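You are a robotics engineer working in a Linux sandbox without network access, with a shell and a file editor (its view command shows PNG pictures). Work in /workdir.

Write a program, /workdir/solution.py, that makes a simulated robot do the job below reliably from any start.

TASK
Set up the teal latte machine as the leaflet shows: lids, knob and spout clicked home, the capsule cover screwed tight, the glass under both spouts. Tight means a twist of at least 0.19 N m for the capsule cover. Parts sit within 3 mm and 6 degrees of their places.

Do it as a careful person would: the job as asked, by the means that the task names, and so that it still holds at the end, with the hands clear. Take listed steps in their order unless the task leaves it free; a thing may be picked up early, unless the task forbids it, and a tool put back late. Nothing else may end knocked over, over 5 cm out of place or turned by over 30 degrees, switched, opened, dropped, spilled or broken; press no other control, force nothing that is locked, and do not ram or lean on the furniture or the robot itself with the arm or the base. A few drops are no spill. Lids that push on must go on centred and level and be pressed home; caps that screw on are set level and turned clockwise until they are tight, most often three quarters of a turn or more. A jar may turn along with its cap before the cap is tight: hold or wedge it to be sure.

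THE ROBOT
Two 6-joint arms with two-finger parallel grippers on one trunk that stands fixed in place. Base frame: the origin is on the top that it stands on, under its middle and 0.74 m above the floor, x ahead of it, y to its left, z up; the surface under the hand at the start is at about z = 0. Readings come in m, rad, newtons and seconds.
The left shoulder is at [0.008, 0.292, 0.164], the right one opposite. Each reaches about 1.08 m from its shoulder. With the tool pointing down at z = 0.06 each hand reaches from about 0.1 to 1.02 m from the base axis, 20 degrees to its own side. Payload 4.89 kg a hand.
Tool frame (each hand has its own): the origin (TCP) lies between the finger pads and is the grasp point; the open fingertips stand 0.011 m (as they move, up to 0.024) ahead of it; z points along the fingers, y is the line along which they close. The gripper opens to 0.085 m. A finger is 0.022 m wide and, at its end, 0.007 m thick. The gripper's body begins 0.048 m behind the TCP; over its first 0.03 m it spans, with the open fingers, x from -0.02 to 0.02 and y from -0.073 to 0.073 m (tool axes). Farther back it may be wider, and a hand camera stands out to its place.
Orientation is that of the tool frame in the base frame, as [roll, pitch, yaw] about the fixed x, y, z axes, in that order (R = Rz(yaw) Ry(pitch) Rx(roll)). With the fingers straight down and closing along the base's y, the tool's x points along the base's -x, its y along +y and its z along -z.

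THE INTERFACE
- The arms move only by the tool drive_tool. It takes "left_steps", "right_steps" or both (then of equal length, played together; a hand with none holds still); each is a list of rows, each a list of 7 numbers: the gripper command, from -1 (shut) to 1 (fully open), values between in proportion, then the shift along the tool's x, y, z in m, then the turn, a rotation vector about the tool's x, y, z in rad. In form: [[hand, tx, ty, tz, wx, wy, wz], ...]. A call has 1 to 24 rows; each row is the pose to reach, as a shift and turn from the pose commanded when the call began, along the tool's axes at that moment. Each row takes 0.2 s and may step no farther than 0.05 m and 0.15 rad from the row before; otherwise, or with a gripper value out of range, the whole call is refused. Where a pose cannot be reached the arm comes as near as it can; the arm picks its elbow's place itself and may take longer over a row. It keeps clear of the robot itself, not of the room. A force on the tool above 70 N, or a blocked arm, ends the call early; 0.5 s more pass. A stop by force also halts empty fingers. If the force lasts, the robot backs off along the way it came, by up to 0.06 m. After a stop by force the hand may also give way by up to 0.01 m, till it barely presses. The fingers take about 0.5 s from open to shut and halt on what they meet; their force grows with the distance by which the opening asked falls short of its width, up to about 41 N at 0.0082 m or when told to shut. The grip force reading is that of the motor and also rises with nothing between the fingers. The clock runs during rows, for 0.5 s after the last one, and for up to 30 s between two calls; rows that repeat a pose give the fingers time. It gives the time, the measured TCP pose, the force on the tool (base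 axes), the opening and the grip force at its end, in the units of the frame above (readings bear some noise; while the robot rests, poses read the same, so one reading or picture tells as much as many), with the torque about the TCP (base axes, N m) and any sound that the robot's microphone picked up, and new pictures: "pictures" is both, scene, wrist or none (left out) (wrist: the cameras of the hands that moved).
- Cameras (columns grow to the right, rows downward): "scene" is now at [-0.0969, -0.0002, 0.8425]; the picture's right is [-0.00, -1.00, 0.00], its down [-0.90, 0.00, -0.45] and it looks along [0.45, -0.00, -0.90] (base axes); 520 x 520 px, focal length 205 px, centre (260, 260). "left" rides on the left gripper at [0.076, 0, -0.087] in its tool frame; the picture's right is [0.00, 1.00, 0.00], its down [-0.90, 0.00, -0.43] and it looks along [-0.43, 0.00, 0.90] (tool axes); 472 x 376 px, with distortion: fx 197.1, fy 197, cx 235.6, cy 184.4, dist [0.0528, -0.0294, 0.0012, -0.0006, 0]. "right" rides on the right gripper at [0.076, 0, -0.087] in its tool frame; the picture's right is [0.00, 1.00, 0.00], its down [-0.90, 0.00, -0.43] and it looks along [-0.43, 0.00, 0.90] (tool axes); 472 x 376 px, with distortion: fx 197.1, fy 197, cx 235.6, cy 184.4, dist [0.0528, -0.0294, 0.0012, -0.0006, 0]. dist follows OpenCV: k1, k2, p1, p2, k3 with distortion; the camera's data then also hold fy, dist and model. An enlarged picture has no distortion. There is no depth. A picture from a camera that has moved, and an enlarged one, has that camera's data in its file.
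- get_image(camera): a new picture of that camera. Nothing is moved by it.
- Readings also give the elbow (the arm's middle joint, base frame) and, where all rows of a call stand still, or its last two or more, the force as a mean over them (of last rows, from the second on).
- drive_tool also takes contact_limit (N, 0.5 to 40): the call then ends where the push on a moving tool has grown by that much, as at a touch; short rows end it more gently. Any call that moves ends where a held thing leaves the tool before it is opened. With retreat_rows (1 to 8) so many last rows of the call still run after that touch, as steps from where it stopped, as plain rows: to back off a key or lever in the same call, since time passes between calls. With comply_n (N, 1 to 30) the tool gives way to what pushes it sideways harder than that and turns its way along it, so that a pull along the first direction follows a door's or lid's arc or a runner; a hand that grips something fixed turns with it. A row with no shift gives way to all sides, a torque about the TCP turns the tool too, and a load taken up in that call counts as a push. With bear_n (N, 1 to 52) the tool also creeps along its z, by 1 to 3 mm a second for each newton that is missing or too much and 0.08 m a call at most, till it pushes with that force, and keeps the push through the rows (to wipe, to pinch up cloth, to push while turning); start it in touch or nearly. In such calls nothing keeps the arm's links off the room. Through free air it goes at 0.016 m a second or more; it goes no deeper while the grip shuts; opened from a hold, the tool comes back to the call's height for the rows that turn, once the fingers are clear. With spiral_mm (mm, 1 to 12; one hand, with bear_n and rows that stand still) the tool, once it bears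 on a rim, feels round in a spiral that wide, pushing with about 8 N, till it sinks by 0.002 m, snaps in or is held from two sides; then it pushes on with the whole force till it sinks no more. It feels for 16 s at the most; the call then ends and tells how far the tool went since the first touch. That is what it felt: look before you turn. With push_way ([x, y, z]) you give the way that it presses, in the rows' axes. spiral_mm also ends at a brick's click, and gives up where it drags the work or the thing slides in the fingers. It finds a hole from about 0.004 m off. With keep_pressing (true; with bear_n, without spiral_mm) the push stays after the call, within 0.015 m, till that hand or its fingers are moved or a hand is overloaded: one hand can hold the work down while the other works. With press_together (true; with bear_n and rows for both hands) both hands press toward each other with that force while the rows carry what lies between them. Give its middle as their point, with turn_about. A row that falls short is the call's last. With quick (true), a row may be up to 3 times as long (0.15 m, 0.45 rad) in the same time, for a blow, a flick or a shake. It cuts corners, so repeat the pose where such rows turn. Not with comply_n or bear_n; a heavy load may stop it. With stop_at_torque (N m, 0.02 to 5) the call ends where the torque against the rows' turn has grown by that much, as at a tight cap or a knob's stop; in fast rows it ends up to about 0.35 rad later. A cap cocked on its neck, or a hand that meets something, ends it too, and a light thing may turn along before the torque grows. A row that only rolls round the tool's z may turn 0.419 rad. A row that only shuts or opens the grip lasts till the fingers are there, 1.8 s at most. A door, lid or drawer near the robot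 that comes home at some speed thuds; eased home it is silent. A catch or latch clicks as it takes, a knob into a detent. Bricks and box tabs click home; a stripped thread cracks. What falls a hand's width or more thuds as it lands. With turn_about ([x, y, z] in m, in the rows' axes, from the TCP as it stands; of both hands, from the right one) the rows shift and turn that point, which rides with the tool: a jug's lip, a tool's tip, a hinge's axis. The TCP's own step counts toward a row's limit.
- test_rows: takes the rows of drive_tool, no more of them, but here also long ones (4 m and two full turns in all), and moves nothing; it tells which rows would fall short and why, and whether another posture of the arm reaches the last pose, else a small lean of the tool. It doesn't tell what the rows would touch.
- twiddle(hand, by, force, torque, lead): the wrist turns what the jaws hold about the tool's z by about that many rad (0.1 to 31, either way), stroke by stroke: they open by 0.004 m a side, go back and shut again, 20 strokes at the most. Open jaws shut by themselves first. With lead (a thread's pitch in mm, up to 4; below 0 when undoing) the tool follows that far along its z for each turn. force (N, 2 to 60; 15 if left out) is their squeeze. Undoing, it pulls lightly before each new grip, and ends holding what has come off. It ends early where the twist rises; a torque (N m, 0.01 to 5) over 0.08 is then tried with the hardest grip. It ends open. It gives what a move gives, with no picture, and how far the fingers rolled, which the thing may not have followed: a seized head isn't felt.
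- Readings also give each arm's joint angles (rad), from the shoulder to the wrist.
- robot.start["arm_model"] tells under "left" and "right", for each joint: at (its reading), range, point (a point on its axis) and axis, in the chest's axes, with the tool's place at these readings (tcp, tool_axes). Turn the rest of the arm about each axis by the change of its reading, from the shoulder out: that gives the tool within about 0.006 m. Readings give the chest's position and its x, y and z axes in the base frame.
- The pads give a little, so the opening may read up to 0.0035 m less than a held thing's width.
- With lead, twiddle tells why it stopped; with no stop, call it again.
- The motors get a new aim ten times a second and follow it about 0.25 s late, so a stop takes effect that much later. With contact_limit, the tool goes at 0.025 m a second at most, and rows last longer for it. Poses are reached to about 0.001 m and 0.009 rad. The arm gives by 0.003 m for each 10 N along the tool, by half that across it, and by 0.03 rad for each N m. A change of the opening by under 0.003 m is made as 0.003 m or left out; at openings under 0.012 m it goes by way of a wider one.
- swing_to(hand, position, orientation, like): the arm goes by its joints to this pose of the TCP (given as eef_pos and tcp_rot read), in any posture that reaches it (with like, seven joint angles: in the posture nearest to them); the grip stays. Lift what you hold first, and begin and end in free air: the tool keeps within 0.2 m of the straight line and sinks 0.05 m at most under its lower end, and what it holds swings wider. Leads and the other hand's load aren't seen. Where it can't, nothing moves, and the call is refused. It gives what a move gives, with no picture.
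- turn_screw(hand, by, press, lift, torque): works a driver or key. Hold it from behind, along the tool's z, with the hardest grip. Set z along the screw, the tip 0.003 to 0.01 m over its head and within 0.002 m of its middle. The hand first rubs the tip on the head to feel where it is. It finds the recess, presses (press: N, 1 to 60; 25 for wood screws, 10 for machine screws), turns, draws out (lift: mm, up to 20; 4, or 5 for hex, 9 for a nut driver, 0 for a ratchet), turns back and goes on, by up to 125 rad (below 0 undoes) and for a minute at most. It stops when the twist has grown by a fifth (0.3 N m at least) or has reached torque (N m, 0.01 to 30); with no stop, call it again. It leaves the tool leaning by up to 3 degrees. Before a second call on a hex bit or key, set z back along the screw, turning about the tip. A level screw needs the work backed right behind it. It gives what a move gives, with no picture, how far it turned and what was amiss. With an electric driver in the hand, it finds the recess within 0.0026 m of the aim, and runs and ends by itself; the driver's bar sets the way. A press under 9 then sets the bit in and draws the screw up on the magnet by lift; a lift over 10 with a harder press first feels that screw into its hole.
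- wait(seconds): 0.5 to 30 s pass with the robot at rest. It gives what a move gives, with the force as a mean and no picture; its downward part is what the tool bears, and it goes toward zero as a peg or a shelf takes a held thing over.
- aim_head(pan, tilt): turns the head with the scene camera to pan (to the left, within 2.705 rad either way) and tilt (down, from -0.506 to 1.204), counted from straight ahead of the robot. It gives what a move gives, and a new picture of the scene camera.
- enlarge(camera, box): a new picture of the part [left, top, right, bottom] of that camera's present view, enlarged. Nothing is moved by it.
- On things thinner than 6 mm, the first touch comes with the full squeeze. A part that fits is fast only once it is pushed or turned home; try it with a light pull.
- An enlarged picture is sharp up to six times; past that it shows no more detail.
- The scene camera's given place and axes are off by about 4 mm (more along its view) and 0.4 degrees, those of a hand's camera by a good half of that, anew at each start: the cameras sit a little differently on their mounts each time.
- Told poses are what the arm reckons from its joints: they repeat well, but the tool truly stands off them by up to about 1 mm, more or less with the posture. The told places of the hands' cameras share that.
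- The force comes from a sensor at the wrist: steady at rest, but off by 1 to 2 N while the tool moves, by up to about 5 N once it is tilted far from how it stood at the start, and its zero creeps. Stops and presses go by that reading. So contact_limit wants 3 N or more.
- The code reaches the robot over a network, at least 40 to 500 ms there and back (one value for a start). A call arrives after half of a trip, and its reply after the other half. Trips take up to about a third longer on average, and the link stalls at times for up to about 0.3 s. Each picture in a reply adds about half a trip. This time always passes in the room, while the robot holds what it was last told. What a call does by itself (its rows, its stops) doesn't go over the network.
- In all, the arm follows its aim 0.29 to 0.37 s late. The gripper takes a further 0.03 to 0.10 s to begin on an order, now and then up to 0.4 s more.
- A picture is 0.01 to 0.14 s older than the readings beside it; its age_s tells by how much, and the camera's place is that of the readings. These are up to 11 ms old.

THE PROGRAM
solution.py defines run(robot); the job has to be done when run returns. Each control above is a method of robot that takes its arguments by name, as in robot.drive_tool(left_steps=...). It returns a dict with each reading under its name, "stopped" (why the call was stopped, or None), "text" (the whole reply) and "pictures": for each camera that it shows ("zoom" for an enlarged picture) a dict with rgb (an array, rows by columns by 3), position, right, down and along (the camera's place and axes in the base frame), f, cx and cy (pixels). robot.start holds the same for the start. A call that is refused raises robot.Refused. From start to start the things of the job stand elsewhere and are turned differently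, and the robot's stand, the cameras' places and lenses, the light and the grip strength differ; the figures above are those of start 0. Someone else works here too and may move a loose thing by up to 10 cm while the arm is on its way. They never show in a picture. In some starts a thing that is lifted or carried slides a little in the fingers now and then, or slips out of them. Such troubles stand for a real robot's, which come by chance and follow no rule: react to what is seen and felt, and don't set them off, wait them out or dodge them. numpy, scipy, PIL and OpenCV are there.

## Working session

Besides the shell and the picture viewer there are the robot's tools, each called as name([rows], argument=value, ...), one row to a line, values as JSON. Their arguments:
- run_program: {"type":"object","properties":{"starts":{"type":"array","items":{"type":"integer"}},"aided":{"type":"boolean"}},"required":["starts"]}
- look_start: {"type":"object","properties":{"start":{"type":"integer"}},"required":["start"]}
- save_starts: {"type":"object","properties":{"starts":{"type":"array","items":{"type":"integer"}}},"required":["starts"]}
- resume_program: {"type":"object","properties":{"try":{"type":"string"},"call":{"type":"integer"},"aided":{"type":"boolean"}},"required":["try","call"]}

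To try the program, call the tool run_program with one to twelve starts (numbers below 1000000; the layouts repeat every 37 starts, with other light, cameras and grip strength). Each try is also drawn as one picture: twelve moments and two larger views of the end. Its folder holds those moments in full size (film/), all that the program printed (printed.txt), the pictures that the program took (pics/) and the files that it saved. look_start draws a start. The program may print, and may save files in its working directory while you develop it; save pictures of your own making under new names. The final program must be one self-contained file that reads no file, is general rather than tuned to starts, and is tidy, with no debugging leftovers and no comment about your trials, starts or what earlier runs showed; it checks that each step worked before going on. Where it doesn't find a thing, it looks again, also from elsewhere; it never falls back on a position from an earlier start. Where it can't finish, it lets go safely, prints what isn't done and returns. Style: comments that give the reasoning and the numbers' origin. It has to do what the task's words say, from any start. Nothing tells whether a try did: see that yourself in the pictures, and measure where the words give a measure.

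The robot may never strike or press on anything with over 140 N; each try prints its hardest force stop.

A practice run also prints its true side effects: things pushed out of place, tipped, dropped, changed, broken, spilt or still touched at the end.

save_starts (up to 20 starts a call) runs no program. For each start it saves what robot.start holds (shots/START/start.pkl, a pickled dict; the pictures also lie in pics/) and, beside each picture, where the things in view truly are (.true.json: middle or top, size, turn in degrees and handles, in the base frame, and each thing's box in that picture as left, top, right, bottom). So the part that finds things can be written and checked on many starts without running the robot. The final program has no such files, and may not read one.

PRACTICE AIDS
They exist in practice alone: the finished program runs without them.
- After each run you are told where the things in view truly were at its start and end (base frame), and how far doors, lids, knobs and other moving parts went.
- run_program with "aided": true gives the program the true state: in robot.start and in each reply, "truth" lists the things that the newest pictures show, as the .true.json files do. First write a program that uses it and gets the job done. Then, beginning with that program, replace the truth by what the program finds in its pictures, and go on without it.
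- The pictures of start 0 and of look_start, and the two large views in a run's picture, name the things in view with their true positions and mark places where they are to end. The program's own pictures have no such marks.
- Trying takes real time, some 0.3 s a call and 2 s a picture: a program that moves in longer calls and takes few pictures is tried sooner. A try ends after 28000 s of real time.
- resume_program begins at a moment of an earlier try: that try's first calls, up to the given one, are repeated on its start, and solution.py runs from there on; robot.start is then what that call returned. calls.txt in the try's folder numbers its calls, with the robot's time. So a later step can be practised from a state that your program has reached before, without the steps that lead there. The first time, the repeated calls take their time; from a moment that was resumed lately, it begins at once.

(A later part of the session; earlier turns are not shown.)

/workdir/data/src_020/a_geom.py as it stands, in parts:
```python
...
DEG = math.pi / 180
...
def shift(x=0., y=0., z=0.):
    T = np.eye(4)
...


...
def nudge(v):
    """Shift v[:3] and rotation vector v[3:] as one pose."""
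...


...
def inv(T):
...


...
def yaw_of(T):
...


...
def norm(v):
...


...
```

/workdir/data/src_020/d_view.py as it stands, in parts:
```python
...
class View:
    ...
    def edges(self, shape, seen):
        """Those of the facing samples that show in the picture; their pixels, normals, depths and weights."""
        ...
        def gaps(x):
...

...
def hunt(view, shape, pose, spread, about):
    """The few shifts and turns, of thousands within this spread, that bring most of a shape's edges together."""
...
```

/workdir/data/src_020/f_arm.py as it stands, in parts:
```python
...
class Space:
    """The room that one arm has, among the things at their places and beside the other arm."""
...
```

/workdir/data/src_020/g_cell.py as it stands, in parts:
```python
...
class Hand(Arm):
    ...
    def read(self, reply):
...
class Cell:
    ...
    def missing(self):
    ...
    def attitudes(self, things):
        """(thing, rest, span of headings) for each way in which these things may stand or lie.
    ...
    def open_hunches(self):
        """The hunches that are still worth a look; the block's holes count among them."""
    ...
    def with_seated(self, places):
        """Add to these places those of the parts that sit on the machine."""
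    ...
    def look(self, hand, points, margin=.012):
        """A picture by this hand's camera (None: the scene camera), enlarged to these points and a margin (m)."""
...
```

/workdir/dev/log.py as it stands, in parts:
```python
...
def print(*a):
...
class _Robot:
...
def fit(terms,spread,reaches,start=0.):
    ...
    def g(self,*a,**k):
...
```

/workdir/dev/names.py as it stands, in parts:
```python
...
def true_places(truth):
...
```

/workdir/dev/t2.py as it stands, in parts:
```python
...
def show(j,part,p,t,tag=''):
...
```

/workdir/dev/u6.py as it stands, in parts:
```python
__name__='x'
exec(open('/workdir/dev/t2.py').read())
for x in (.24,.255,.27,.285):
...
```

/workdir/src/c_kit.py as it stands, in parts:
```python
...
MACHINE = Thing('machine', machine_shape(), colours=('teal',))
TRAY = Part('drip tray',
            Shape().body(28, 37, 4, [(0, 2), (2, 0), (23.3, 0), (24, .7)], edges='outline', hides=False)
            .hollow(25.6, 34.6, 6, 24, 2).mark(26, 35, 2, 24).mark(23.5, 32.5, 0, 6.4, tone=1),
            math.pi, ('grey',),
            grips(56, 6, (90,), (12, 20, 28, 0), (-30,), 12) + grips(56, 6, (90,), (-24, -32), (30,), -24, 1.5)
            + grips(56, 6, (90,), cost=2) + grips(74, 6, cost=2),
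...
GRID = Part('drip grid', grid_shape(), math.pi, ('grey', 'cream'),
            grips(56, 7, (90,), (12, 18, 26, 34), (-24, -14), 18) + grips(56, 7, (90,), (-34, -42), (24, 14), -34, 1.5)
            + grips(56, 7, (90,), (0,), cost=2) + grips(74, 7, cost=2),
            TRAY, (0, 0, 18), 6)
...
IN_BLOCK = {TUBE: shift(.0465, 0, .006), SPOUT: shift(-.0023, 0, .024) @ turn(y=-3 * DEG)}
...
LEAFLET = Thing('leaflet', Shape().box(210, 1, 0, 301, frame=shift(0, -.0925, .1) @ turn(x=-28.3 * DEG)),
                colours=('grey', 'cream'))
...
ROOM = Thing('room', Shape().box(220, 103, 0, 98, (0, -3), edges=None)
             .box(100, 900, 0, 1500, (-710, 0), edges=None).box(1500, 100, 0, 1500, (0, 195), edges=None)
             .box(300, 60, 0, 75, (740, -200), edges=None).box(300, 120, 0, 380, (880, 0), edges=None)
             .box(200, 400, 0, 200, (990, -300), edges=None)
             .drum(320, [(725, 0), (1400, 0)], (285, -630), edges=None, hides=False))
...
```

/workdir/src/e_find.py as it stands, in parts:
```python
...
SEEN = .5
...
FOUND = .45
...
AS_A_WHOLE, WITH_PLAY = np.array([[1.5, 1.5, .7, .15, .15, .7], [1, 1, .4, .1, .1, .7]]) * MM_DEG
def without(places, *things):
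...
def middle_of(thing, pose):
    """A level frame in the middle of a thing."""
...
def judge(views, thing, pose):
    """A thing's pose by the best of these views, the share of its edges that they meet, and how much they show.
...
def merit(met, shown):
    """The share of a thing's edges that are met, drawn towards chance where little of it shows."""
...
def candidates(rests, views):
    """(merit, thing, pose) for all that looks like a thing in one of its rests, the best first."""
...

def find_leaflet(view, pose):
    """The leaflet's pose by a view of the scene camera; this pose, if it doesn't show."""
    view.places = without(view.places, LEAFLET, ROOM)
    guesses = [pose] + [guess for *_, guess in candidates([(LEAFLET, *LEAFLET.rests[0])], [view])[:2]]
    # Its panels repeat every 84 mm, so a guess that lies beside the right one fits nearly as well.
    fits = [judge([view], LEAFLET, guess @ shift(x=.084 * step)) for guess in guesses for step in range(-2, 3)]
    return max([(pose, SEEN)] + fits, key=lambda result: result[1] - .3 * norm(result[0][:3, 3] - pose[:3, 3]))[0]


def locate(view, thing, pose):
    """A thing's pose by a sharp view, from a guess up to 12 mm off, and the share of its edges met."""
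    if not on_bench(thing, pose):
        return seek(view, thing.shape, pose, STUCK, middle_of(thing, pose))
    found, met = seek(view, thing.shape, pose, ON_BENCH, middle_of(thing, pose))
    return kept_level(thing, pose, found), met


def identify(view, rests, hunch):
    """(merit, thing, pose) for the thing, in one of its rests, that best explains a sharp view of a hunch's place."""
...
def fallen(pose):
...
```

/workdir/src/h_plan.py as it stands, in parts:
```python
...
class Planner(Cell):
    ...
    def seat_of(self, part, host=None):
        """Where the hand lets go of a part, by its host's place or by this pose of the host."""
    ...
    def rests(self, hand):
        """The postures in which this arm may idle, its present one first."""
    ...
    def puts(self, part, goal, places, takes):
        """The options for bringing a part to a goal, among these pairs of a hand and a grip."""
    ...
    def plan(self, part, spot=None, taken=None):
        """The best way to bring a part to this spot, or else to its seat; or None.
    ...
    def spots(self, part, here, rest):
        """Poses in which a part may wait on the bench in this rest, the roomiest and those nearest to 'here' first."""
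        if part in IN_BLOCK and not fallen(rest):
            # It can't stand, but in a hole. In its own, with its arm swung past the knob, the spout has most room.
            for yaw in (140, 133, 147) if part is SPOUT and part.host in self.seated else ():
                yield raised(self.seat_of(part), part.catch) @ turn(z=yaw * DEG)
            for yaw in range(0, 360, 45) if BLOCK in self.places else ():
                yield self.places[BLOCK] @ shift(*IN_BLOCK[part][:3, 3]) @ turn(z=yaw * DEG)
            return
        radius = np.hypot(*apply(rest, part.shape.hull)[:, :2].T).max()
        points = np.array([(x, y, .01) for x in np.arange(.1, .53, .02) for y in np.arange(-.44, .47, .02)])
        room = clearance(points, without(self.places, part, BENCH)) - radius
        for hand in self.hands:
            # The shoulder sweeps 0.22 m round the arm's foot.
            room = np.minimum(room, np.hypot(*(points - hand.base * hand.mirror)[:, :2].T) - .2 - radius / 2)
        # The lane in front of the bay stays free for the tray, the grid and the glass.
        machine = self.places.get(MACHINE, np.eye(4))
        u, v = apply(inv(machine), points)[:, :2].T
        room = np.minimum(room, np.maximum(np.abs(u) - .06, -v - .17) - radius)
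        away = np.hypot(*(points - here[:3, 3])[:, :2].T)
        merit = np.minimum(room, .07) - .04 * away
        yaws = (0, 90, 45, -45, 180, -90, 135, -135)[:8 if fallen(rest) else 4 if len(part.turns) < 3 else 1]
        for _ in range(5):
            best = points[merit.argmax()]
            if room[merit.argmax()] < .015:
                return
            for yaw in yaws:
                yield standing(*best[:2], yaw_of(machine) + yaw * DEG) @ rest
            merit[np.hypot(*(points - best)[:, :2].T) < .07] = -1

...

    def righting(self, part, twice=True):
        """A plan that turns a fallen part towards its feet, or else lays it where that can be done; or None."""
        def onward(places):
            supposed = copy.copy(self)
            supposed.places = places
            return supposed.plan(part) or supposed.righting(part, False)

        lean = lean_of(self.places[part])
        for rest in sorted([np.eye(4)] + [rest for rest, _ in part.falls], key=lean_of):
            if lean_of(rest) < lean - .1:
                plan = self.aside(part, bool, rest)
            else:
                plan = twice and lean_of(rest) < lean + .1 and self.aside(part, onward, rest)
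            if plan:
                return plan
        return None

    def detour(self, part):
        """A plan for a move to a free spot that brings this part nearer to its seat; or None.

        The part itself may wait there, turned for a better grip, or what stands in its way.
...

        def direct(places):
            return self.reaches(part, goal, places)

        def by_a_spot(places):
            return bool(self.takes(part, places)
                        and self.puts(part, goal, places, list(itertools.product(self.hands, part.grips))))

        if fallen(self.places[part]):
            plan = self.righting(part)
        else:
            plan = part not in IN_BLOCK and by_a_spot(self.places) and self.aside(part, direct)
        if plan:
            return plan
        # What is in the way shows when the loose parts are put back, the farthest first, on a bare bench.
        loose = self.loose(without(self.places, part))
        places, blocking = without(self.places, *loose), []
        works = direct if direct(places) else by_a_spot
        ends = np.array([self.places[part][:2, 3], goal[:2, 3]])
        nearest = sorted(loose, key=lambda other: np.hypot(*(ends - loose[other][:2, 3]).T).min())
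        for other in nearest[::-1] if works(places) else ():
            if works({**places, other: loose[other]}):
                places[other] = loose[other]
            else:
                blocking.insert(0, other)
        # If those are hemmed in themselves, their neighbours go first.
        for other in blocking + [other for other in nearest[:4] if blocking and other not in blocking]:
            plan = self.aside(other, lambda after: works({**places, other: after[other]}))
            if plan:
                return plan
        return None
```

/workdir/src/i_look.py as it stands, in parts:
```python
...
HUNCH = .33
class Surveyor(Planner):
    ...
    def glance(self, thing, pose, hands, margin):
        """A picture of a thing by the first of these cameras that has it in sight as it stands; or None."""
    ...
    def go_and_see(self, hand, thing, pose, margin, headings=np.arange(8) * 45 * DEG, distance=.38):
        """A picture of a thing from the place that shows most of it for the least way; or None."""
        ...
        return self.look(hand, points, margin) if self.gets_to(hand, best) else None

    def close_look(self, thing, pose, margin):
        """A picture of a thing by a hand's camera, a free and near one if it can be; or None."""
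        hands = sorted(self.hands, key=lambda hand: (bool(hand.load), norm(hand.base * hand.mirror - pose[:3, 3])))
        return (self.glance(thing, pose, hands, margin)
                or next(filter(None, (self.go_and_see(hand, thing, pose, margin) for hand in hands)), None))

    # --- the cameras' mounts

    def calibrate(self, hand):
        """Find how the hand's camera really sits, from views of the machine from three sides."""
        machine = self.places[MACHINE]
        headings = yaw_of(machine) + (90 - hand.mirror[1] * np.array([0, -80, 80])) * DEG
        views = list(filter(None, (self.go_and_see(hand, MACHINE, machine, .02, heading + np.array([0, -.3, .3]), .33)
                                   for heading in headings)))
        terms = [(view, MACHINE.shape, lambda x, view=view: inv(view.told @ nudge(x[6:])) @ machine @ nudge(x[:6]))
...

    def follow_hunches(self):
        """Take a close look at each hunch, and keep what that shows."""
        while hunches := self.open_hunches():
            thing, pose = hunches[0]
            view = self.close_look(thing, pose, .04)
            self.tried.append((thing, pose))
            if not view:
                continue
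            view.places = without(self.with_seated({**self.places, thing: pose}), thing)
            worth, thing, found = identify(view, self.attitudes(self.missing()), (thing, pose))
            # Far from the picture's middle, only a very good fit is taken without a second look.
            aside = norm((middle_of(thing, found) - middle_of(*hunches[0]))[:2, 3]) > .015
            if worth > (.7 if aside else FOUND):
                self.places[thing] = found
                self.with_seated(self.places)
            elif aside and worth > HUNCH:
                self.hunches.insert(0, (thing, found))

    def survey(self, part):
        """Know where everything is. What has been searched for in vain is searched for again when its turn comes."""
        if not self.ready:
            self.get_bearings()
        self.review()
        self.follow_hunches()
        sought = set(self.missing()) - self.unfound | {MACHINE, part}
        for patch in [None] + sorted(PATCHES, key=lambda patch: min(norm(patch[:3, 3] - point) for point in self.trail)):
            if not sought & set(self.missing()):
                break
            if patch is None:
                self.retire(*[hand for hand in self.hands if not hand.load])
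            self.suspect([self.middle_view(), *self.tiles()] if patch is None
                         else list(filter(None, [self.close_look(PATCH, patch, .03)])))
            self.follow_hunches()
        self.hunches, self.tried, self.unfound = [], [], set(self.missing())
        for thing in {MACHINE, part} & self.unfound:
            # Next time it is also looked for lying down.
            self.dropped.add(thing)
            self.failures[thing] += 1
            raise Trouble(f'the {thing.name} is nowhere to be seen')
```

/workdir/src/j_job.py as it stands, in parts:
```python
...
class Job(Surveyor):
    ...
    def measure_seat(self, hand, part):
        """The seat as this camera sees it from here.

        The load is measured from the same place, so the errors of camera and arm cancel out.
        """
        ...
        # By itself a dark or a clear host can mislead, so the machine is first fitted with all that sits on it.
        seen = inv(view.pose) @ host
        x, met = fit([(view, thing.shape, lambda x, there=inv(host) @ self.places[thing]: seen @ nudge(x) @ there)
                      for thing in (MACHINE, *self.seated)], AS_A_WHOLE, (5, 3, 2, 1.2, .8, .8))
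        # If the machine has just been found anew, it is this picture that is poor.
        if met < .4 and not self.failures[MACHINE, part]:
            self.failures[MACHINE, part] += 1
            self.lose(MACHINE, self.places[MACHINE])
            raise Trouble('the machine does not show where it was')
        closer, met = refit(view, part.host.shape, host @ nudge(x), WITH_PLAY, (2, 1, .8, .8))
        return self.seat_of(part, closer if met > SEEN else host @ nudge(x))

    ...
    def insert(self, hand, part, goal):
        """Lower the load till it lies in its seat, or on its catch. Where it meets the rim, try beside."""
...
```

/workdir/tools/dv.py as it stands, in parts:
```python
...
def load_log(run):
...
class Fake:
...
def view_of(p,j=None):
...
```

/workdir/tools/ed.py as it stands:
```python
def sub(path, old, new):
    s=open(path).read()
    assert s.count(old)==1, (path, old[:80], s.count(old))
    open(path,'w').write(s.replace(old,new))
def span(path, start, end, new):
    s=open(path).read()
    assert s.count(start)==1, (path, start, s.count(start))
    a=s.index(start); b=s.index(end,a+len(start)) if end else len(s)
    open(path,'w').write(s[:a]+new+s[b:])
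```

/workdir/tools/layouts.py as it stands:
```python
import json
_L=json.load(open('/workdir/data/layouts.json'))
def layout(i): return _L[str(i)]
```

View /workdir/pics/m.png

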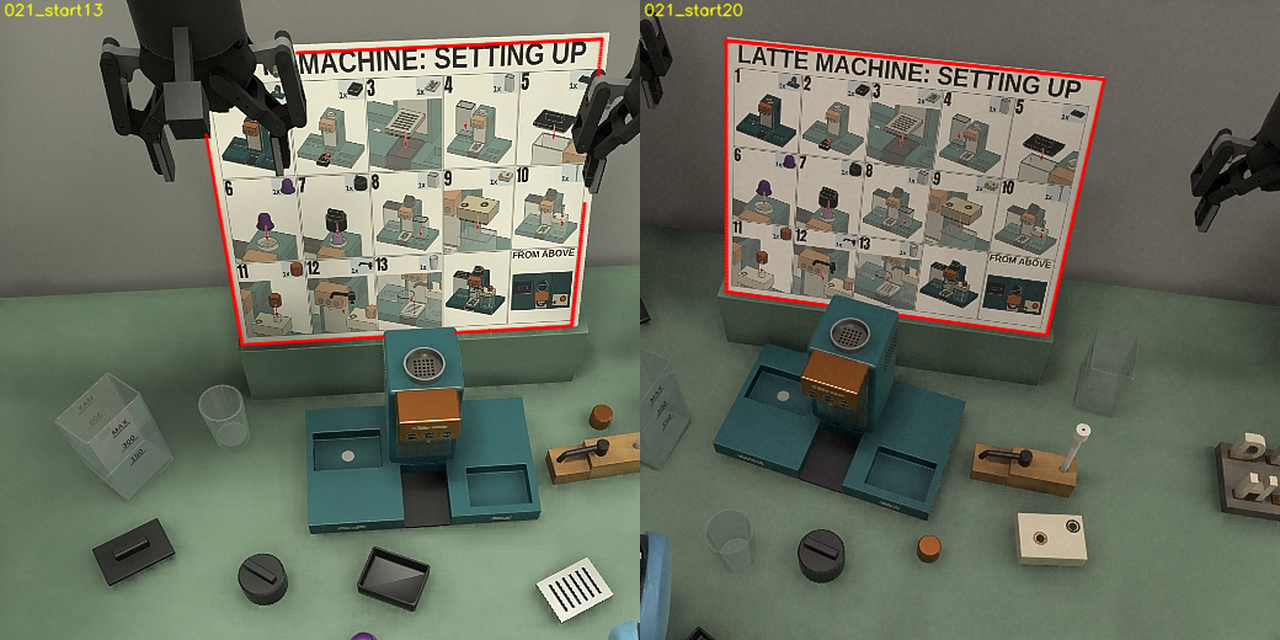

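```bash
cd /workdir && python3 - <<'E'
import sys; sys.path.insert(0,'tools')
from ed import *
span('src/e_find.py','''def find_leaflet(view, pose):''','''def locate(view''','''def find_leaflet(view, pose):
    """The leaflet's pose by a view of the scene camera; this pose, if it doesn't show."""
    view.places = without(view.places, LEAFLET, ROOM)
    fits = [(pose, SEEN), judge([view], LEAFLET, pose)]
    # Its panels repeat every 84 mm and have a printed frame: a fit that lies on those meets up to 0.9 of the edges.
    if fits[1][1] < .93:
        guesses = [pose] + [guess for *_, guess in candidates([(LEAFLET, *LEAFLET.rests[0])], [view])[:2]]
        fits += [judge([view], LEAFLET, guess @ shift(.084 * step, back))
                 for guess in guesses for step in range(-2, 3) for back in (-.015, 0, .015)]
    return max(fits, key=lambda result: result[1] - .3 * norm(result[0][:3, 3] - pose[:3, 3]))[0]


''')
span('src/i_look.py','''    def close_look(self''','''    # --- the cameras' mounts''','''    def close_look(self, thing, pose, margin, closer=False):
        """A picture of a thing by a hand's camera, a free and near one if it can be; or None."""
        hands = sorted(self.hands, key=lambda hand: (bool(hand.load), norm(hand.base * hand.mirror - pose[:3, 3])))
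        views = (self.go_and_see(hand, thing, pose, margin, distance=.28 if closer else .38) for hand in hands)
        return not closer and self.glance(thing, pose, hands, margin) or next(filter(None, views), None)

''')
span('src/i_look.py','''    def follow_hunches(self):''','''    def survey(self''','''    def follow_hunches(self):
        """Take a close look at each hunch, a closer one where that leaves a doubt, and keep what they show."""
        while hunches := self.open_hunches():
            hunch = thing, pose = hunches[0]
            for closer in (False, True):
                worth, view = 0, self.close_look(*hunch, .04, closer)
                if view:
                    view.places = without(self.with_seated({**self.places, hunch[0]: hunch[1]}), hunch[0])
                    worth, thing, pose = identify(view, self.attitudes(self.missing()), hunch)
                aside = norm((middle_of(thing, pose) - middle_of(*hunch))[:2, 3]) > .015
                if aside or not HUNCH < worth <= FOUND:
                    break
            self.tried.append(hunch)
            # Far from the picture's middle, only a very good fit is taken without a second look.
            if worth > (.7 if aside else FOUND):
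                self.places[thing] = pose
                self.with_seated(self.places)
            elif aside and worth > HUNCH:
                self.hunches.insert(0, (thing, pose))

''')
sub('src/h_plan.py','''    def righting(self, part, twice=True):
        """A plan that turns a fallen part towards its feet, or else lays it where that can be done; or None."""
        def onward(places):
            supposed = copy.copy(self)
            supposed.places = places
            return supposed.plan(part) or supposed.righting(part, False)
''','''    def supposing(self, places):
        supposed = copy.copy(self)
        supposed.places = places
        return supposed

    def righting(self, part, twice=True):
        """A plan that turns a fallen part towards its feet, or else lays it where that can be done; or None."""
        def onward(places):
            return self.supposing(places).plan(part) or self.supposing(places).righting(part, False)
''')
sub('src/h_plan.py','''            plan = part not in IN_BLOCK and by_a_spot(self.places) and self.aside(part, direct)
''','''            plan = (part not in IN_BLOCK and by_a_spot(self.places)
                    and self.aside(part, lambda places: self.supposing(places).plan(part)))
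''')
E
sed -i 's/tp=true_places(p\[.truth.\].values()); t0/tp=true_places(L[12]["truth"].values()); t0/' dev/u8.py; (timeout 550 python3 dev/u8.py 021_ > /tmp/a.txt 2>&1 &); timeout 500 python3 dev/t95.py 18 20 16; cat /tmp/a.txt | sed 's/np.float64//g'
```

```text
18 tray* l 5.4 t15 9.9s | tray l 13.6 t24 6.3s | drip grid NONE | tank r 3.6 t0 4.9s | lid r 7.2 t0 3.2s | capsule r 6.3 t30 1.1s | cover r 5.3 t0 2.0s | container r 7.4 t15 0.6s | lid r 4.7 t15 0.7s | tube r 3.5 t0 2.8s | knob l 5.5 t0 12.2s | spout r 5.1 t0 0.7s | glass l 7.3 t60 22.5s
20 tray l 7.4 t12 1.8s | grid* l 4.5 t18 3.6s | grid l 5.5 t26 2.0s | tank l 2.3 t0 0.5s | lid l 3.1 t0 0.7s | capsule l 4.1 t0 0.7s | cover l 4.2 t0 0.7s | container r 4.2 t15 0.7s | lid l 4.5 t0 0.8s | tube r 2.6 t0 0.6s | knob l 5.1 t0 0.8s | spout r 4.2 t0 0.6s | glass r 8.0 t60 1.2s
16 tray l 5.9 t12 0.8s | grid* l 8.2 t15 3.7s | grid l 4.5 t26 0.9s | tank l 3.5 t15 1.2s | lid r 6.6 t0 2.0s | capsule r 3.5 t0 1.5s | cover l 4.0 t0 2.1s | container r 3.6 t15 0.5s | lid l 7.9 t15 0.5s | tube r 2.9 t0 0.6s | knob r 4.1 t0 0.7s | spout r 4.5 t0 0.5s | glass l 6.3 t60 3.6s
021_start12 first [17.24 72.28] 0.97 -> [17.22 72.29] 0.97 side [(0.74), (0.62)] 0.1s | #24 [-6.51 -0.91] 0.98 | #51 [-0.41  0.94] 0.79
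021_start13 first [17.37  3.26] 0.88 -> [12.68  2.95] 0.88 side [(0.69), (0.78)] 2.0s | #24 [18.22 -5.03] 0.85 | #189 [-1.24  1.42] 0.76
021_start14 first [ -5.01 -87.14] 0.66 -> [0.77 2.54] 0.96 side [(0.56), (0.66)] 1.9s | #24 [1.85 2.21] 0.98 | #51 [-1.37  1.17] 0.77
021_start15 first [ 0.81 -1.34] 0.96 -> [ 0.85 -1.33] 0.96 side [(0.77), (0.59)] 0.1s | #24 [ 0.21 -0.87] 0.98
021_start16 first [-8.   -4.01] 0.97 -> [-8.02 -4.02] 0.97 side [(0.7), (0.69)] 0.1s | #24 [-7.31 -3.98] 0.98
021_start17 first [5.29 5.97] 0.97 -> [5.3  5.95] 0.97 side [(0.59), (0.69)] 0.1s | #24 [6.05 5.75] 0.99
021_start18 first [ 1.85 -0.57] 0.96 -> [ 1.79 -0.56] 0.96 side [(0.7), (0.88)] 0.1s | #23 [ 2.1  -0.66] 0.99 | #47 [-1.45  1.15] 0.88
021_start19 first [-5.65  3.62] 0.95 -> [-5.63  3.61] 0.95 side [(0.5), (0.57)] 0.1s | #24 [-5.53  3.83] 0.97 | #45 [-0.9   0.31] 0.82
021_start20 first [-0.06  7.99] 0.99 -> [-0.08  7.99] 0.99 side [(0.69), (0.61)] 0.1s | #22 [-0.79  8.11] 0.98 | #56 [-1.74 -0.17] 0.88
021_start21 first [0.49 4.22] 0.98 -> [0.48 4.22] 0.98 side [(0.59), (0.66)] 0.1s | #23 [0.43 4.23] 0.99 | #48 [-0.9  0.8] 0.78
021_start22 first [-0.12 -1.91] 0.85 -> [-0.09 -1.91] 0.85 side [(0.57), (0.52)] 1.6s | #24 [13.41 -4.27] 0.93 | #68 [-1.59  0.73] 0.78
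021_start23 first [-10.54   0.98] 0.94 -> [-10.45   0.99] 0.94 side [(0.69), (0.68)] 0.1s | #24 [-9.22  1.2 ] 0.96 | #48 [ 7.73 -3.29] 0.98
```

```bash
cd /workdir && cat > dev/u7.py <<'E'
__name__='x'
exec(open('/workdir/dev/t2.py').read())
j=Job(Fake(0)); j.places.update(true_places(layout(18).values()))
for h in j.hands: h.joints=j.rests(h)[0]
j.places[TRAY]=j.places[MACHINE]@TRAY.seat; j.seated.append(TRAY)
_r=Space.route
def route(s,a,b,*x,**k):
    t=time.time(); w=_r(s,a,b,*x,**k); print('     route',s.arm.side,'gaps',s.gaps([a,b],x[0],*x[1:2])*1e3,w is not None,round(time.time()-t,1),a,b); return w
Space.route=route
takes0=j.takes(GRID,j.places)
for spot in j.spots(GRID,j.places[GRID],np.eye(4)):
    k=j.supposing({**j.places,GRID:spot})
    takes=k.takes(GRID,k.places); puts=k.puts(GRID,k.seat_of(GRID),k.places,takes)
    a=len(j.puts(GRID,spot,j.places,takes0))
    print(spot[:2,3],round(yaw_of(spot)/DEG),'aside',a,[(h.side,g.tilt) for (h,g),v in puts.items()])
    if a and puts: print('  ->',k.plan(GRID) is not None, j.plan(GRID,spot) is not None)
E
timeout 500 python3 dev/u7.py
```

```text
[0.48 0.28] -86 aside 0 []
[0.48 0.28] 4 aside 0 []
[0.48 0.28] -41 aside 0 [('left', 26)]
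[0.48 0.28] -131 aside 0 []
[ 0.48 -0.42] -86 aside 0 [('right', 26)]
[ 0.48 -0.42] 4 aside 0 [('right', 26)]
[ 0.48 -0.42] -41 aside 0 []
[ 0.48 -0.42] -131 aside 0 []
[0.5  0.36] -86 aside 2 []
[0.5  0.36] 4 aside 0 [('left', 26)]
[0.5  0.36] -41 aside 0 [('left', 26)]
[0.5  0.36] -131 aside 0 []
[0.46 0.42] -86 aside 2 [('right', 26)]
     route right gaps [ 8.51 21.46] True 3.0 [1.1  1.14 0.67 2.05 1.96 0.98] [1.14 0.02 2.41 2.66 1.96 1.02]
     route right gaps [38.89  8.51] False 2.5 [ 0.   -0.25  1.7   1.45  1.57  0.  ] [1.1  1.14 0.67 2.05 1.96 0.98]
     route right gaps [18.52 21.46] False 3.7 [1.1  1.14 0.67 2.05 1.96 0.98] [1.14 0.02 2.41 2.66 1.96 1.02]
     route left gaps [ 3.45 28.45] True 0.7 [ 1.25  0.39  1.84  1.72  1.7  -0.23] [-0.01  0.15  2.32  2.44  2.09 -1.51]
     route left gaps [48.    5.84] True 0.7 [ 0.   -0.25  1.7   1.45  1.57  0.  ] [ 1.25  0.39  1.84  1.72  1.7  -0.23]
     route left gaps [ 3.45 28.45] True 0.6 [1.25 0.39 1.84 1.72 1.7  2.91] [-0.01  0.15  2.32  2.44  2.09  1.63]
     route left gaps [48.    5.84] True 0.4 [ 0.   -0.25  1.7   1.45  1.57  0.  ] [1.25 0.39 1.84 1.72 1.7  2.91]
     route left gaps [ 3.45 28.45] True 2.2 [ 1.25  0.39  1.84  1.72  1.7  -0.23] [-0.01  0.15  2.32  2.44  2.09 -1.51]
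     route left gaps [48.    5.84] True 0.8 [ 0.   -0.25  1.7   1.45  1.57  0.  ] [ 1.25  0.39  1.84  1.72  1.7  -0.23]
     route left gaps [ 3.45 28.45] True 1.1 [1.25 0.39 1.84 1.72 1.7  2.91] [-0.01  0.15  2.32  2.44  2.09  1.63]
     route left gaps [48.    5.84] True 0.8 [ 0.   -0.25  1.7   1.45  1.57  0.  ] [1.25 0.39 1.84 1.72 1.7  2.91]
  -> False True
[0.46 0.42] 4 aside 0 [('left', 26)]
[0.46 0.42] -41 aside 0 []
[0.46 0.42] -131 aside 0 []
[0.42 0.24] -86 aside 0 []
[0.42 0.24] 4 aside 0 []
[0.42 0.24] -41 aside 0 [('left', 26)]
[0.42 0.24] -131 aside 0 []
```

```bash
cd /workdir && python3 - <<'E'
import sys; sys.path.insert(0,'tools')
from ed import *
sub('src/h_plan.py','''        for _ in range(5):
            best = points[merit.argmax()]''','''        for _ in range(8):
            best = points[merit.argmax()]''')
sub('src/h_plan.py','''            if plan:
                return plan
        return None


# -------------------------------------------------------------- surveying
''' if False else '''            plan = self.aside(other, lambda after: works({**places, other: after[other]}))
            if plan:
                return plan
        return None
''','''            if plan := self.aside(other, lambda after: works({**places, other: after[other]})):
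                return plan
        # Else it is at least brought to where there are more ways to take it.
        ways = len(self.takes(part, self.places))
        return self.aside(part, lambda after: len(self.takes(part, after)) > ways + 1, self.rest_of(part))
''')
E
grep -n "def aside" -A9 src/h_plan.py
```

```text
206:    def aside(self, part, helps, rest=np.eye(4)):
207-        """A plan that sets a loose part down on a free spot where it helps; or None."""
208-        takes = self.takes(part, self.places)
209-        for spot in self.spots(part, self.places[part], rest) if takes else ():
210-            if self.puts(part, spot, self.places, takes) and helps({**self.places, part: spot}):
211-                if plan := self.plan(part, spot):
212-                    return plan
213-        return None
214-
215-    def parking(self, hand):
```

```bash
cd /workdir && python3 - <<'E'
import sys; sys.path.insert(0,'tools')
from ed import *
sub('src/h_plan.py','''        # Else it is at least brought to where there are more ways to take it.
        ways = len(self.takes(part, self.places))
        return self.aside(part, lambda after: len(self.takes(part, after)) > ways + 1, self.rest_of(part))
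''','''        # Else it is at least brought to where there are more ways to take it.
        ways = len(self.takes(part, self.places))
        return self.aside(part, lambda after: len(self.takes(part, after)) > ways + 1) if movable else None
''')
sub('src/h_plan.py','''        if fallen(self.places[part]):
            plan = self.righting(part)
        else:
            plan = (part not in IN_BLOCK and by_a_spot(self.places)
                    and self.aside(part, lambda places: self.supposing(places).plan(part)))
''','''        movable = not fallen(self.places[part]) and part not in IN_BLOCK and by_a_spot(self.places)
        if fallen(self.places[part]):
            plan = self.righting(part)
        else:
            plan = movable and self.aside(part, lambda places: self.supposing(places).plan(part))
''')
E
cat > dev/u10.py <<'E'
exec(open('/workdir/tools/dv.py').read())
import time
def variants(j,v,part):
    host=j.places[part.host]; seen=inv(v.pose)@host
    terms=[(v, thing.shape, lambda x, there=inv(host) @ j.places[thing]: seen @ nudge(x) @ there) for thing in (MACHINE,*j.seated)]
    out=[fit(terms,AS_A_WHOLE,(5,3,2,1.2,.8,.8)), fit(terms,AS_A_WHOLE,(2,1.2,.8,.8))]
    for x in hunt(v,MACHINE.shape,j.places[MACHINE],AS_A_WHOLE*2,host)[:3]:
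        out.append(fit(terms,AS_A_WHOLE,(2,1.2,.8,.8),x))
    return host,out
R=[]
for run in sys.argv[1:]:
  for d in sorted(glob.glob('/workdir/runs/'+run+'*')):
    name=os.path.basename(d); L=load_log(name)
    for p in L:
        if p['stage']!='measure_seat': continue
        j,h,v=view_of(p); part=h.load[0]; tp=true_places(p['truth'].values())
        t0=time.time(); host,out=variants(j,v,part)
        T=tp[MACHINE]@inv(j.places[MACHINE])@host
        errs=[((host@nudge(x)@part.seat)[:3,3]-(T@part.seat)[:3,3])*1e3 for x,m in out]
        R.append((name,p['n'],part.name,[(e,m,norm(x[:3])*1e3) for e,(x,m) in zip(errs,out)]))
        sp=max(norm((e-errs[0])[:2]) for e,(x,m) in zip(errs,out) if m>=out[0][1]-.0)
        if sp>.7 or norm(errs[0][:2])>2: print(name[-2:],p['n'],part.name[-9:],' | '.join(f'{e[0]:.1f},{e[1]:.1f} m{m:.2f}' for e,(x,m) in zip(errs,out)),f'{time.time()-t0:.1f}s',flush=True)
print(len(R)); pickle.dump(R,open('/tmp/u10.pkl','wb'))
E
(timeout 570 python3 dev/t95.py 18 > /tmp/a.txt 2>&1 &); timeout 560 python3 dev/u10.py 021_; cat /tmp/a.txt
```

```text
12 171 drip grid 0.1,0.1 m0.63 | 0.1,0.1 m0.63 | 1.0,-0.7 m0.60 | 0.8,-0.6 m0.60 | 1.4,-0.4 m0.64 0.3s
13 116 drip grid -0.8,-0.3 m0.65 | -0.9,-0.2 m0.64 | -0.8,-0.3 m0.65 | 0.3,0.0 m0.66 | -0.8,-0.3 m0.65 0.3s
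13 155 ater tank -0.4,0.5 m0.64 | -0.4,0.5 m0.64 | -0.4,0.5 m0.64 | -0.4,0.5 m0.64 | -1.5,0.6 m0.65 0.3s
13 561 glass -2.0,1.2 m0.38 | -2.8,-0.2 m0.29 | -0.4,1.3 m0.39 | -0.4,1.3 m0.39 | -1.9,1.2 m0.38 0.5s
14 187 drip grid -2.0,-0.1 m0.59 | -1.4,-0.1 m0.62 | -0.3,-0.2 m0.64 | -1.4,-0.1 m0.62 | -2.0,-0.1 m0.59 0.3s
14 225 ater tank -2.1,0.1 m0.67 | -2.1,0.1 m0.67 | -2.1,0.1 m0.67 | -2.1,0.1 m0.67 | -2.1,0.1 m0.67 0.3s
15 123 drip grid -1.5,-1.0 m0.63 | -0.4,-0.7 m0.67 | -0.8,-1.0 m0.65 | -0.8,-1.0 m0.66 | -0.6,-0.5 m0.66 0.3s
15 271 ule cover -0.4,-0.1 m0.59 | -0.4,-0.1 m0.59 | -0.4,-0.1 m0.59 | 0.5,-0.2 m0.62 | -0.4,-0.1 m0.59 0.4s
15 478 glass -2.3,0.0 m0.74 | -1.6,0.1 m0.63 | -2.3,0.0 m0.74 | -2.3,0.0 m0.74 | -2.3,0.0 m0.74 0.5s
16 71 drip tray -1.3,0.3 m0.55 | -1.2,-0.2 m0.57 | 0.1,-0.3 m0.58 | 0.1,-0.3 m0.58 | 0.1,-0.3 m0.58 0.2s
16 387 thing lid 1.4,-0.2 m0.74 | 0.1,-0.3 m0.80 | 1.3,-0.3 m0.79 | 0.1,-0.3 m0.81 | 1.3,-0.3 m0.78 0.3s
17 305 ule cover 0.5,-0.5 m0.63 | 0.5,-0.5 m0.63 | -0.6,0.0 m0.67 | -0.6,0.0 m0.67 | -0.4,-0.4 m0.66 0.4s
17 343 container 4.5,-0.9 m0.50 | 4.5,-0.9 m0.50 | 0.8,-0.8 m0.65 | 0.8,-0.8 m0.65 | 0.8,-0.8 m0.65 0.3s
17 656 container 4.3,-0.6 m0.46 | 4.3,-0.6 m0.46 | 0.5,-0.4 m0.61 | 0.5,-0.4 m0.61 | 0.5,-0.4 m0.61 0.3s
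17 1000 container 4.2,-1.2 m0.51 | 4.2,-1.2 m0.50 | 0.5,-0.4 m0.79 | 0.5,-0.4 m0.79 | 0.5,-0.4 m0.79 0.3s
17 1145 container 4.7,-1.1 m0.47 | 4.7,-1.1 m0.48 | 1.2,-1.1 m0.59 | 1.2,-1.1 m0.59 | 1.2,-1.0 m0.59 0.3s
17 1563 roth knob 3.4,-0.6 m0.45 | 3.4,-0.6 m0.45 | 0.8,-0.5 m0.69 | 0.8,-0.5 m0.69 | 0.8,-0.5 m0.69 0.6s
19 151 drip grid 0.2,0.4 m0.66 | 0.2,0.4 m0.66 | 0.9,0.4 m0.65 | 0.9,0.4 m0.65 | 1.5,0.7 m0.66 0.3s
19 485 roth knob -0.2,2.1 m0.87 | -0.2,2.1 m0.87 | -0.3,2.1 m0.86 | -0.3,2.1 m0.86 | -0.3,2.1 m0.86 0.4s
19 575 glass -1.8,1.4 m0.64 | -0.1,1.6 m0.40 | -1.8,1.4 m0.64 | -1.8,1.4 m0.64 | -1.8,1.4 m0.64 0.4s
20 456 tion tube 0.1,-0.4 m0.69 | 0.1,-0.4 m0.69 | 0.5,-0.7 m0.70 | 1.2,-0.0 m0.71 | 0.1,-0.3 m0.68 0.6s
21 155 drip grid -0.8,0.1 m0.59 | -0.2,0.5 m0.63 | 0.3,-0.0 m0.65 | 0.3,-0.0 m0.65 | 0.2,-0.0 m0.65 0.3s
124
```

```bash
cd /workdir && grep -n -i "identify machine\|TRUTH MOVED teal" runs/02[01]_*/trace.txt | cut -c1-200; grep -n "whole met" runs/021_start17/trace.txt | head -12; sed -n '/== take drip tray/,/== take drip grid/p' runs/021_start16/trace.txt | cut -c1-250 | head -60; cat /tmp/a.txt
```

```text
runs/021_start13/trace.txt:397:    #558 identify machine -> 0.50 machine [391.87 -68.44   0.06] lean 0 vs truth [-3.13 -1.44  0.06] -0.3
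runs/021_start17/trace.txt:56:>>> TRUTH MOVED teal latte machine [0.385, 0.031, 0.092] -> [0.355, 0.028, 0.092] tilt 0
runs/021_start17/trace.txt:68:    #64 identify machine -> 0.65 machine [356.4  27.9   0. ] lean 0 vs truth [ 1.4 -0.1  0. ] -0.1
runs/021_start17/trace.txt:69:    #65 identify machine -> 0.64 machine [356.34  27.95   0.  ] lean 0 vs truth [ 1.34 -0.05  0.  ] -0.1
73:    #69 whole met 0.66 x [ 0.52 -0.58 -0.27 -0.02  0.02 -0.86]
102:    #118 whole met 0.59 x [-0.35 -1.54 -0.29  0.    0.03 -1.04]
124:    #151 whole met 0.63 x [ 0.1  -1.62  0.28  0.02  0.22 -0.23]
152:    #194 whole met 0.69 x [ 0.22 -0.2  -0.15  0.02 -0.14  0.  ]
189:    #248 whole met 0.69 x [-0.11 -1.11  0.38  0.05 -0.02  0.04]
232:    #305 whole met 0.63 x [ 0.05 -0.97 -0.11 -0.04  0.13 -0.05]
259:    #343 whole met 0.50 x [ 0.44  1.44 -0.38 -0.02  0.07 -0.45]
353:    #656 whole met 0.46 x [ 0.14  1.15  0.14 -0.    0.05 -0.45]
467:    #1000 whole met 0.51 x [ 0.38  0.43 -0.41  0.01  0.05 -0.04]
531:    #1145 whole met 0.47 x [ 0.46  1.24 -0.15  0.    0.05 -0.24]
626:    #1464 whole met 0.59 x [ 0.42 -2.03 -0.32  0.02  0.08 -0.43]
648:    #1497 whole met 0.61 x [-0.36 -2.86 -0.02  0.06 -0.02 -0.46]
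#45 t=111 == take drip tray [left cost 5.9 tilt 12 w 56]
    #49 measure drip tray met 0.82 moved [-1.61 -0.41  0.16] [-0.01  0.01 -0.47] vs truth [-1.07 -1.58  0.16] -0.2
    #52 measure drip tray met 0.78 moved [ 0.93  0.61 -0.21] [-0.03  0.   -0.04] vs truth [-0.14 -0.96 -0.21] -0.2
    #59 measure_load drip tray met 0.79 moved [ 0.13 -0.4  -0.4 ] [0.02 0.12 0.03] vs truth [ 0.22 -0.14  0.14] 0.2
    #60 review right machine met 0.56 moved 0.7 
    #61 review right capsule met 0.77 moved 0.8 
    #62 review scene capsule cover met 0.83 moved 0.3 
    #63 review right milk container met 0.82 moved 0.7 
    #64 review scene tank lid met 0.73 moved 0.6 
    #65 review scene frothing lid met 0.90 moved 1.9 
    #66 review scene froth knob met 0.75 moved 1.2 
    #67 review right drying block met 0.85 moved 2.3 
#67 t=135 == hand_on drip tray [left cost 5.9 tilt 12 w 56] 
#67 t=135 == put drip tray [left cost 4.1 tilt 12 w 56]
    #70 measure_load drip tray met 0.73 moved [-0.19 -0.32 -0.05] [-0.08  0.02 -0.13] vs truth [-0.22 -0.24 -0.31] 0.0
    #71 whole met 0.55 x [-0.57 -0.72 -0.07  0.   -0.   -0.15]
    #71 measure_seat machine met 0.55 moved [-0.02  0.02  0.01] [-0.    0.   -0.01] vs truth [-1.35  0.44  0.1 ] 0.1
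    #77 t=161 drive_tool left p=[289.2  29.8  35.7] F=[-0.7 -0.4  1.3] M=[ 0.07 -0.06  0.03] w=56.0 ff=37.2 stopped in row 21 (left hand): TOUCH
    drip tray: load - goal [ 0.3  -0.79 -0.27] F=[-0.7 -0.4  1.3]
#79 t=165 == finish left drip tray 
#79 t=165 == slide_tray left
    #83 t=177 drive_tool left p=[294.   29.4  40.5] F=[-2.9 -0.8  0.4] M=[ 0.18 -0.12  0.07] w=0.0 ff=32.4 stopped in row 18 (left hand): TOUCH
#87 t=182 == go_and_see left drip tray  
    #89 check drip tray met 0.71 moved [ 3.4  -2.06 -1.91] [-2.24 -0.    0.89] vs truth [ 2.07 -1.62 -1.77] 1.0
    #89 check drip tray met 0.79 moved [ 2.46 -1.66 -2.26] [-0.88 -0.26  0.16] vs truth [ 1.13 -1.22 -2.12] 0.3
>>> Trouble: the drip tray does not sit in its place.
#89 t=186 == back_off
    #90 review left machine met 0.75 moved 0.4 
    #91 review left capsule met 0.79 moved 0.1 
    #92 review scene capsule cover met 0.71 moved 0.2 
    #93 review right milk container met 0.82 moved 0.6 
    #94 review scene tank lid met 0.84 moved 0.4 
    #95 review scene frothing lid met 0.90 moved 1.9 
    #96 review scene froth knob met 0.64 moved 1.1 
    #97 review right drying block met 0.85 moved 2.0 
#97 t=186 == finish left drip tray 
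#97 t=186 == slide_tray left
    #101 t=200 drive_tool left p=[294.2  28.7  40.8] F=[-3.1 -0.3  0.5] M=[ 0.11 -0.07  0.04] w=0.0 ff=34.3 stopped in row 19 (left hand): TOUCH
    #105 check drip tray met 0.67 moved [ 0.88 -0.5  -0.93] [-0.72 -0.8   0.23] vs truth [ 0.3  -0.85 -0.73] 0.5
    #106 review right machine met 0.66 moved 0.7 
    #107 review right capsule met 0.77 moved 0.2 
    #108 review right milk container met 0.82 moved 0.5 
    #109 review scene frothing lid met 0.90 moved 1.9 
    #110 review left froth knob met 0.94 moved 0.8 
    #111 review scene water tank met 0.78 moved 1.1 
    #112 review right drying block met 0.85 moved 1.9 
#112 t=206 == detour drip grid
#112 t=206 == take drip grid [right cost 8.8 tilt 15 w 74 BENCH]
```

```bash
cd /workdir && python3 - <<'E'
import sys; sys.path.insert(0,'tools')
from ed import *
sub('src/j_job.py','''        seen = inv(view.pose) @ host
        x, met = fit([(view, thing.shape, lambda x, there=inv(host) @ self.places[thing]: seen @ nudge(x) @ there)
                      for thing in (MACHINE, *self.seated)], AS_A_WHOLE, (5, 3, 2, 1.2, .8, .8))
''','''        seen = inv(view.pose) @ host
        terms = [(view, thing.shape, lambda x, there=inv(host) @ self.places[thing]: seen @ nudge(x) @ there)
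                 for thing in (MACHINE, *self.seated)]
        # A recess has edges only 3 mm apart in the picture, so a plain fit may settle on the wrong one.
        plain = fit(terms, AS_A_WHOLE, (5, 3, 2, 1.2, .8, .8))
        rivals = [fit(terms, AS_A_WHOLE, (2, 1.2, .8, .8), start)
                  for start in hunt(view, MACHINE.shape, self.places[MACHINE], 2 * AS_A_WHOLE, host)[:3]]
        x, met = max([plain] + rivals, key=lambda result: result[1] + .02 * (result is plain))
''')
E
sleep 60; cat /tmp/a.txt; ps aux | grep t95 | head -3
```

```text
18 tray* l 5.4 t15 8.4s | tray l 13.6 t24 5.6s | grid* l 14.4 t30 20.2s | grid r 12.8 t26 7.5s | tank r 3.3 t0 1.3s | lid r 7.2 t0 3.2s | capsule r 6.3 t30 0.9s | cover r 5.3 t0 1.8s | container r 7.4 t15 0.5s | lid r 4.7 t15 0.7s | tube r 3.5 t0 1.2s | knob l 5.5 t0 11.4s | spout r 5.1 t0 0.6s | glass l 8.2 t60 13.5s
agent    15431  0.0  0.0   4320  2676 ?        S    02:33   0:00 grep t95
```

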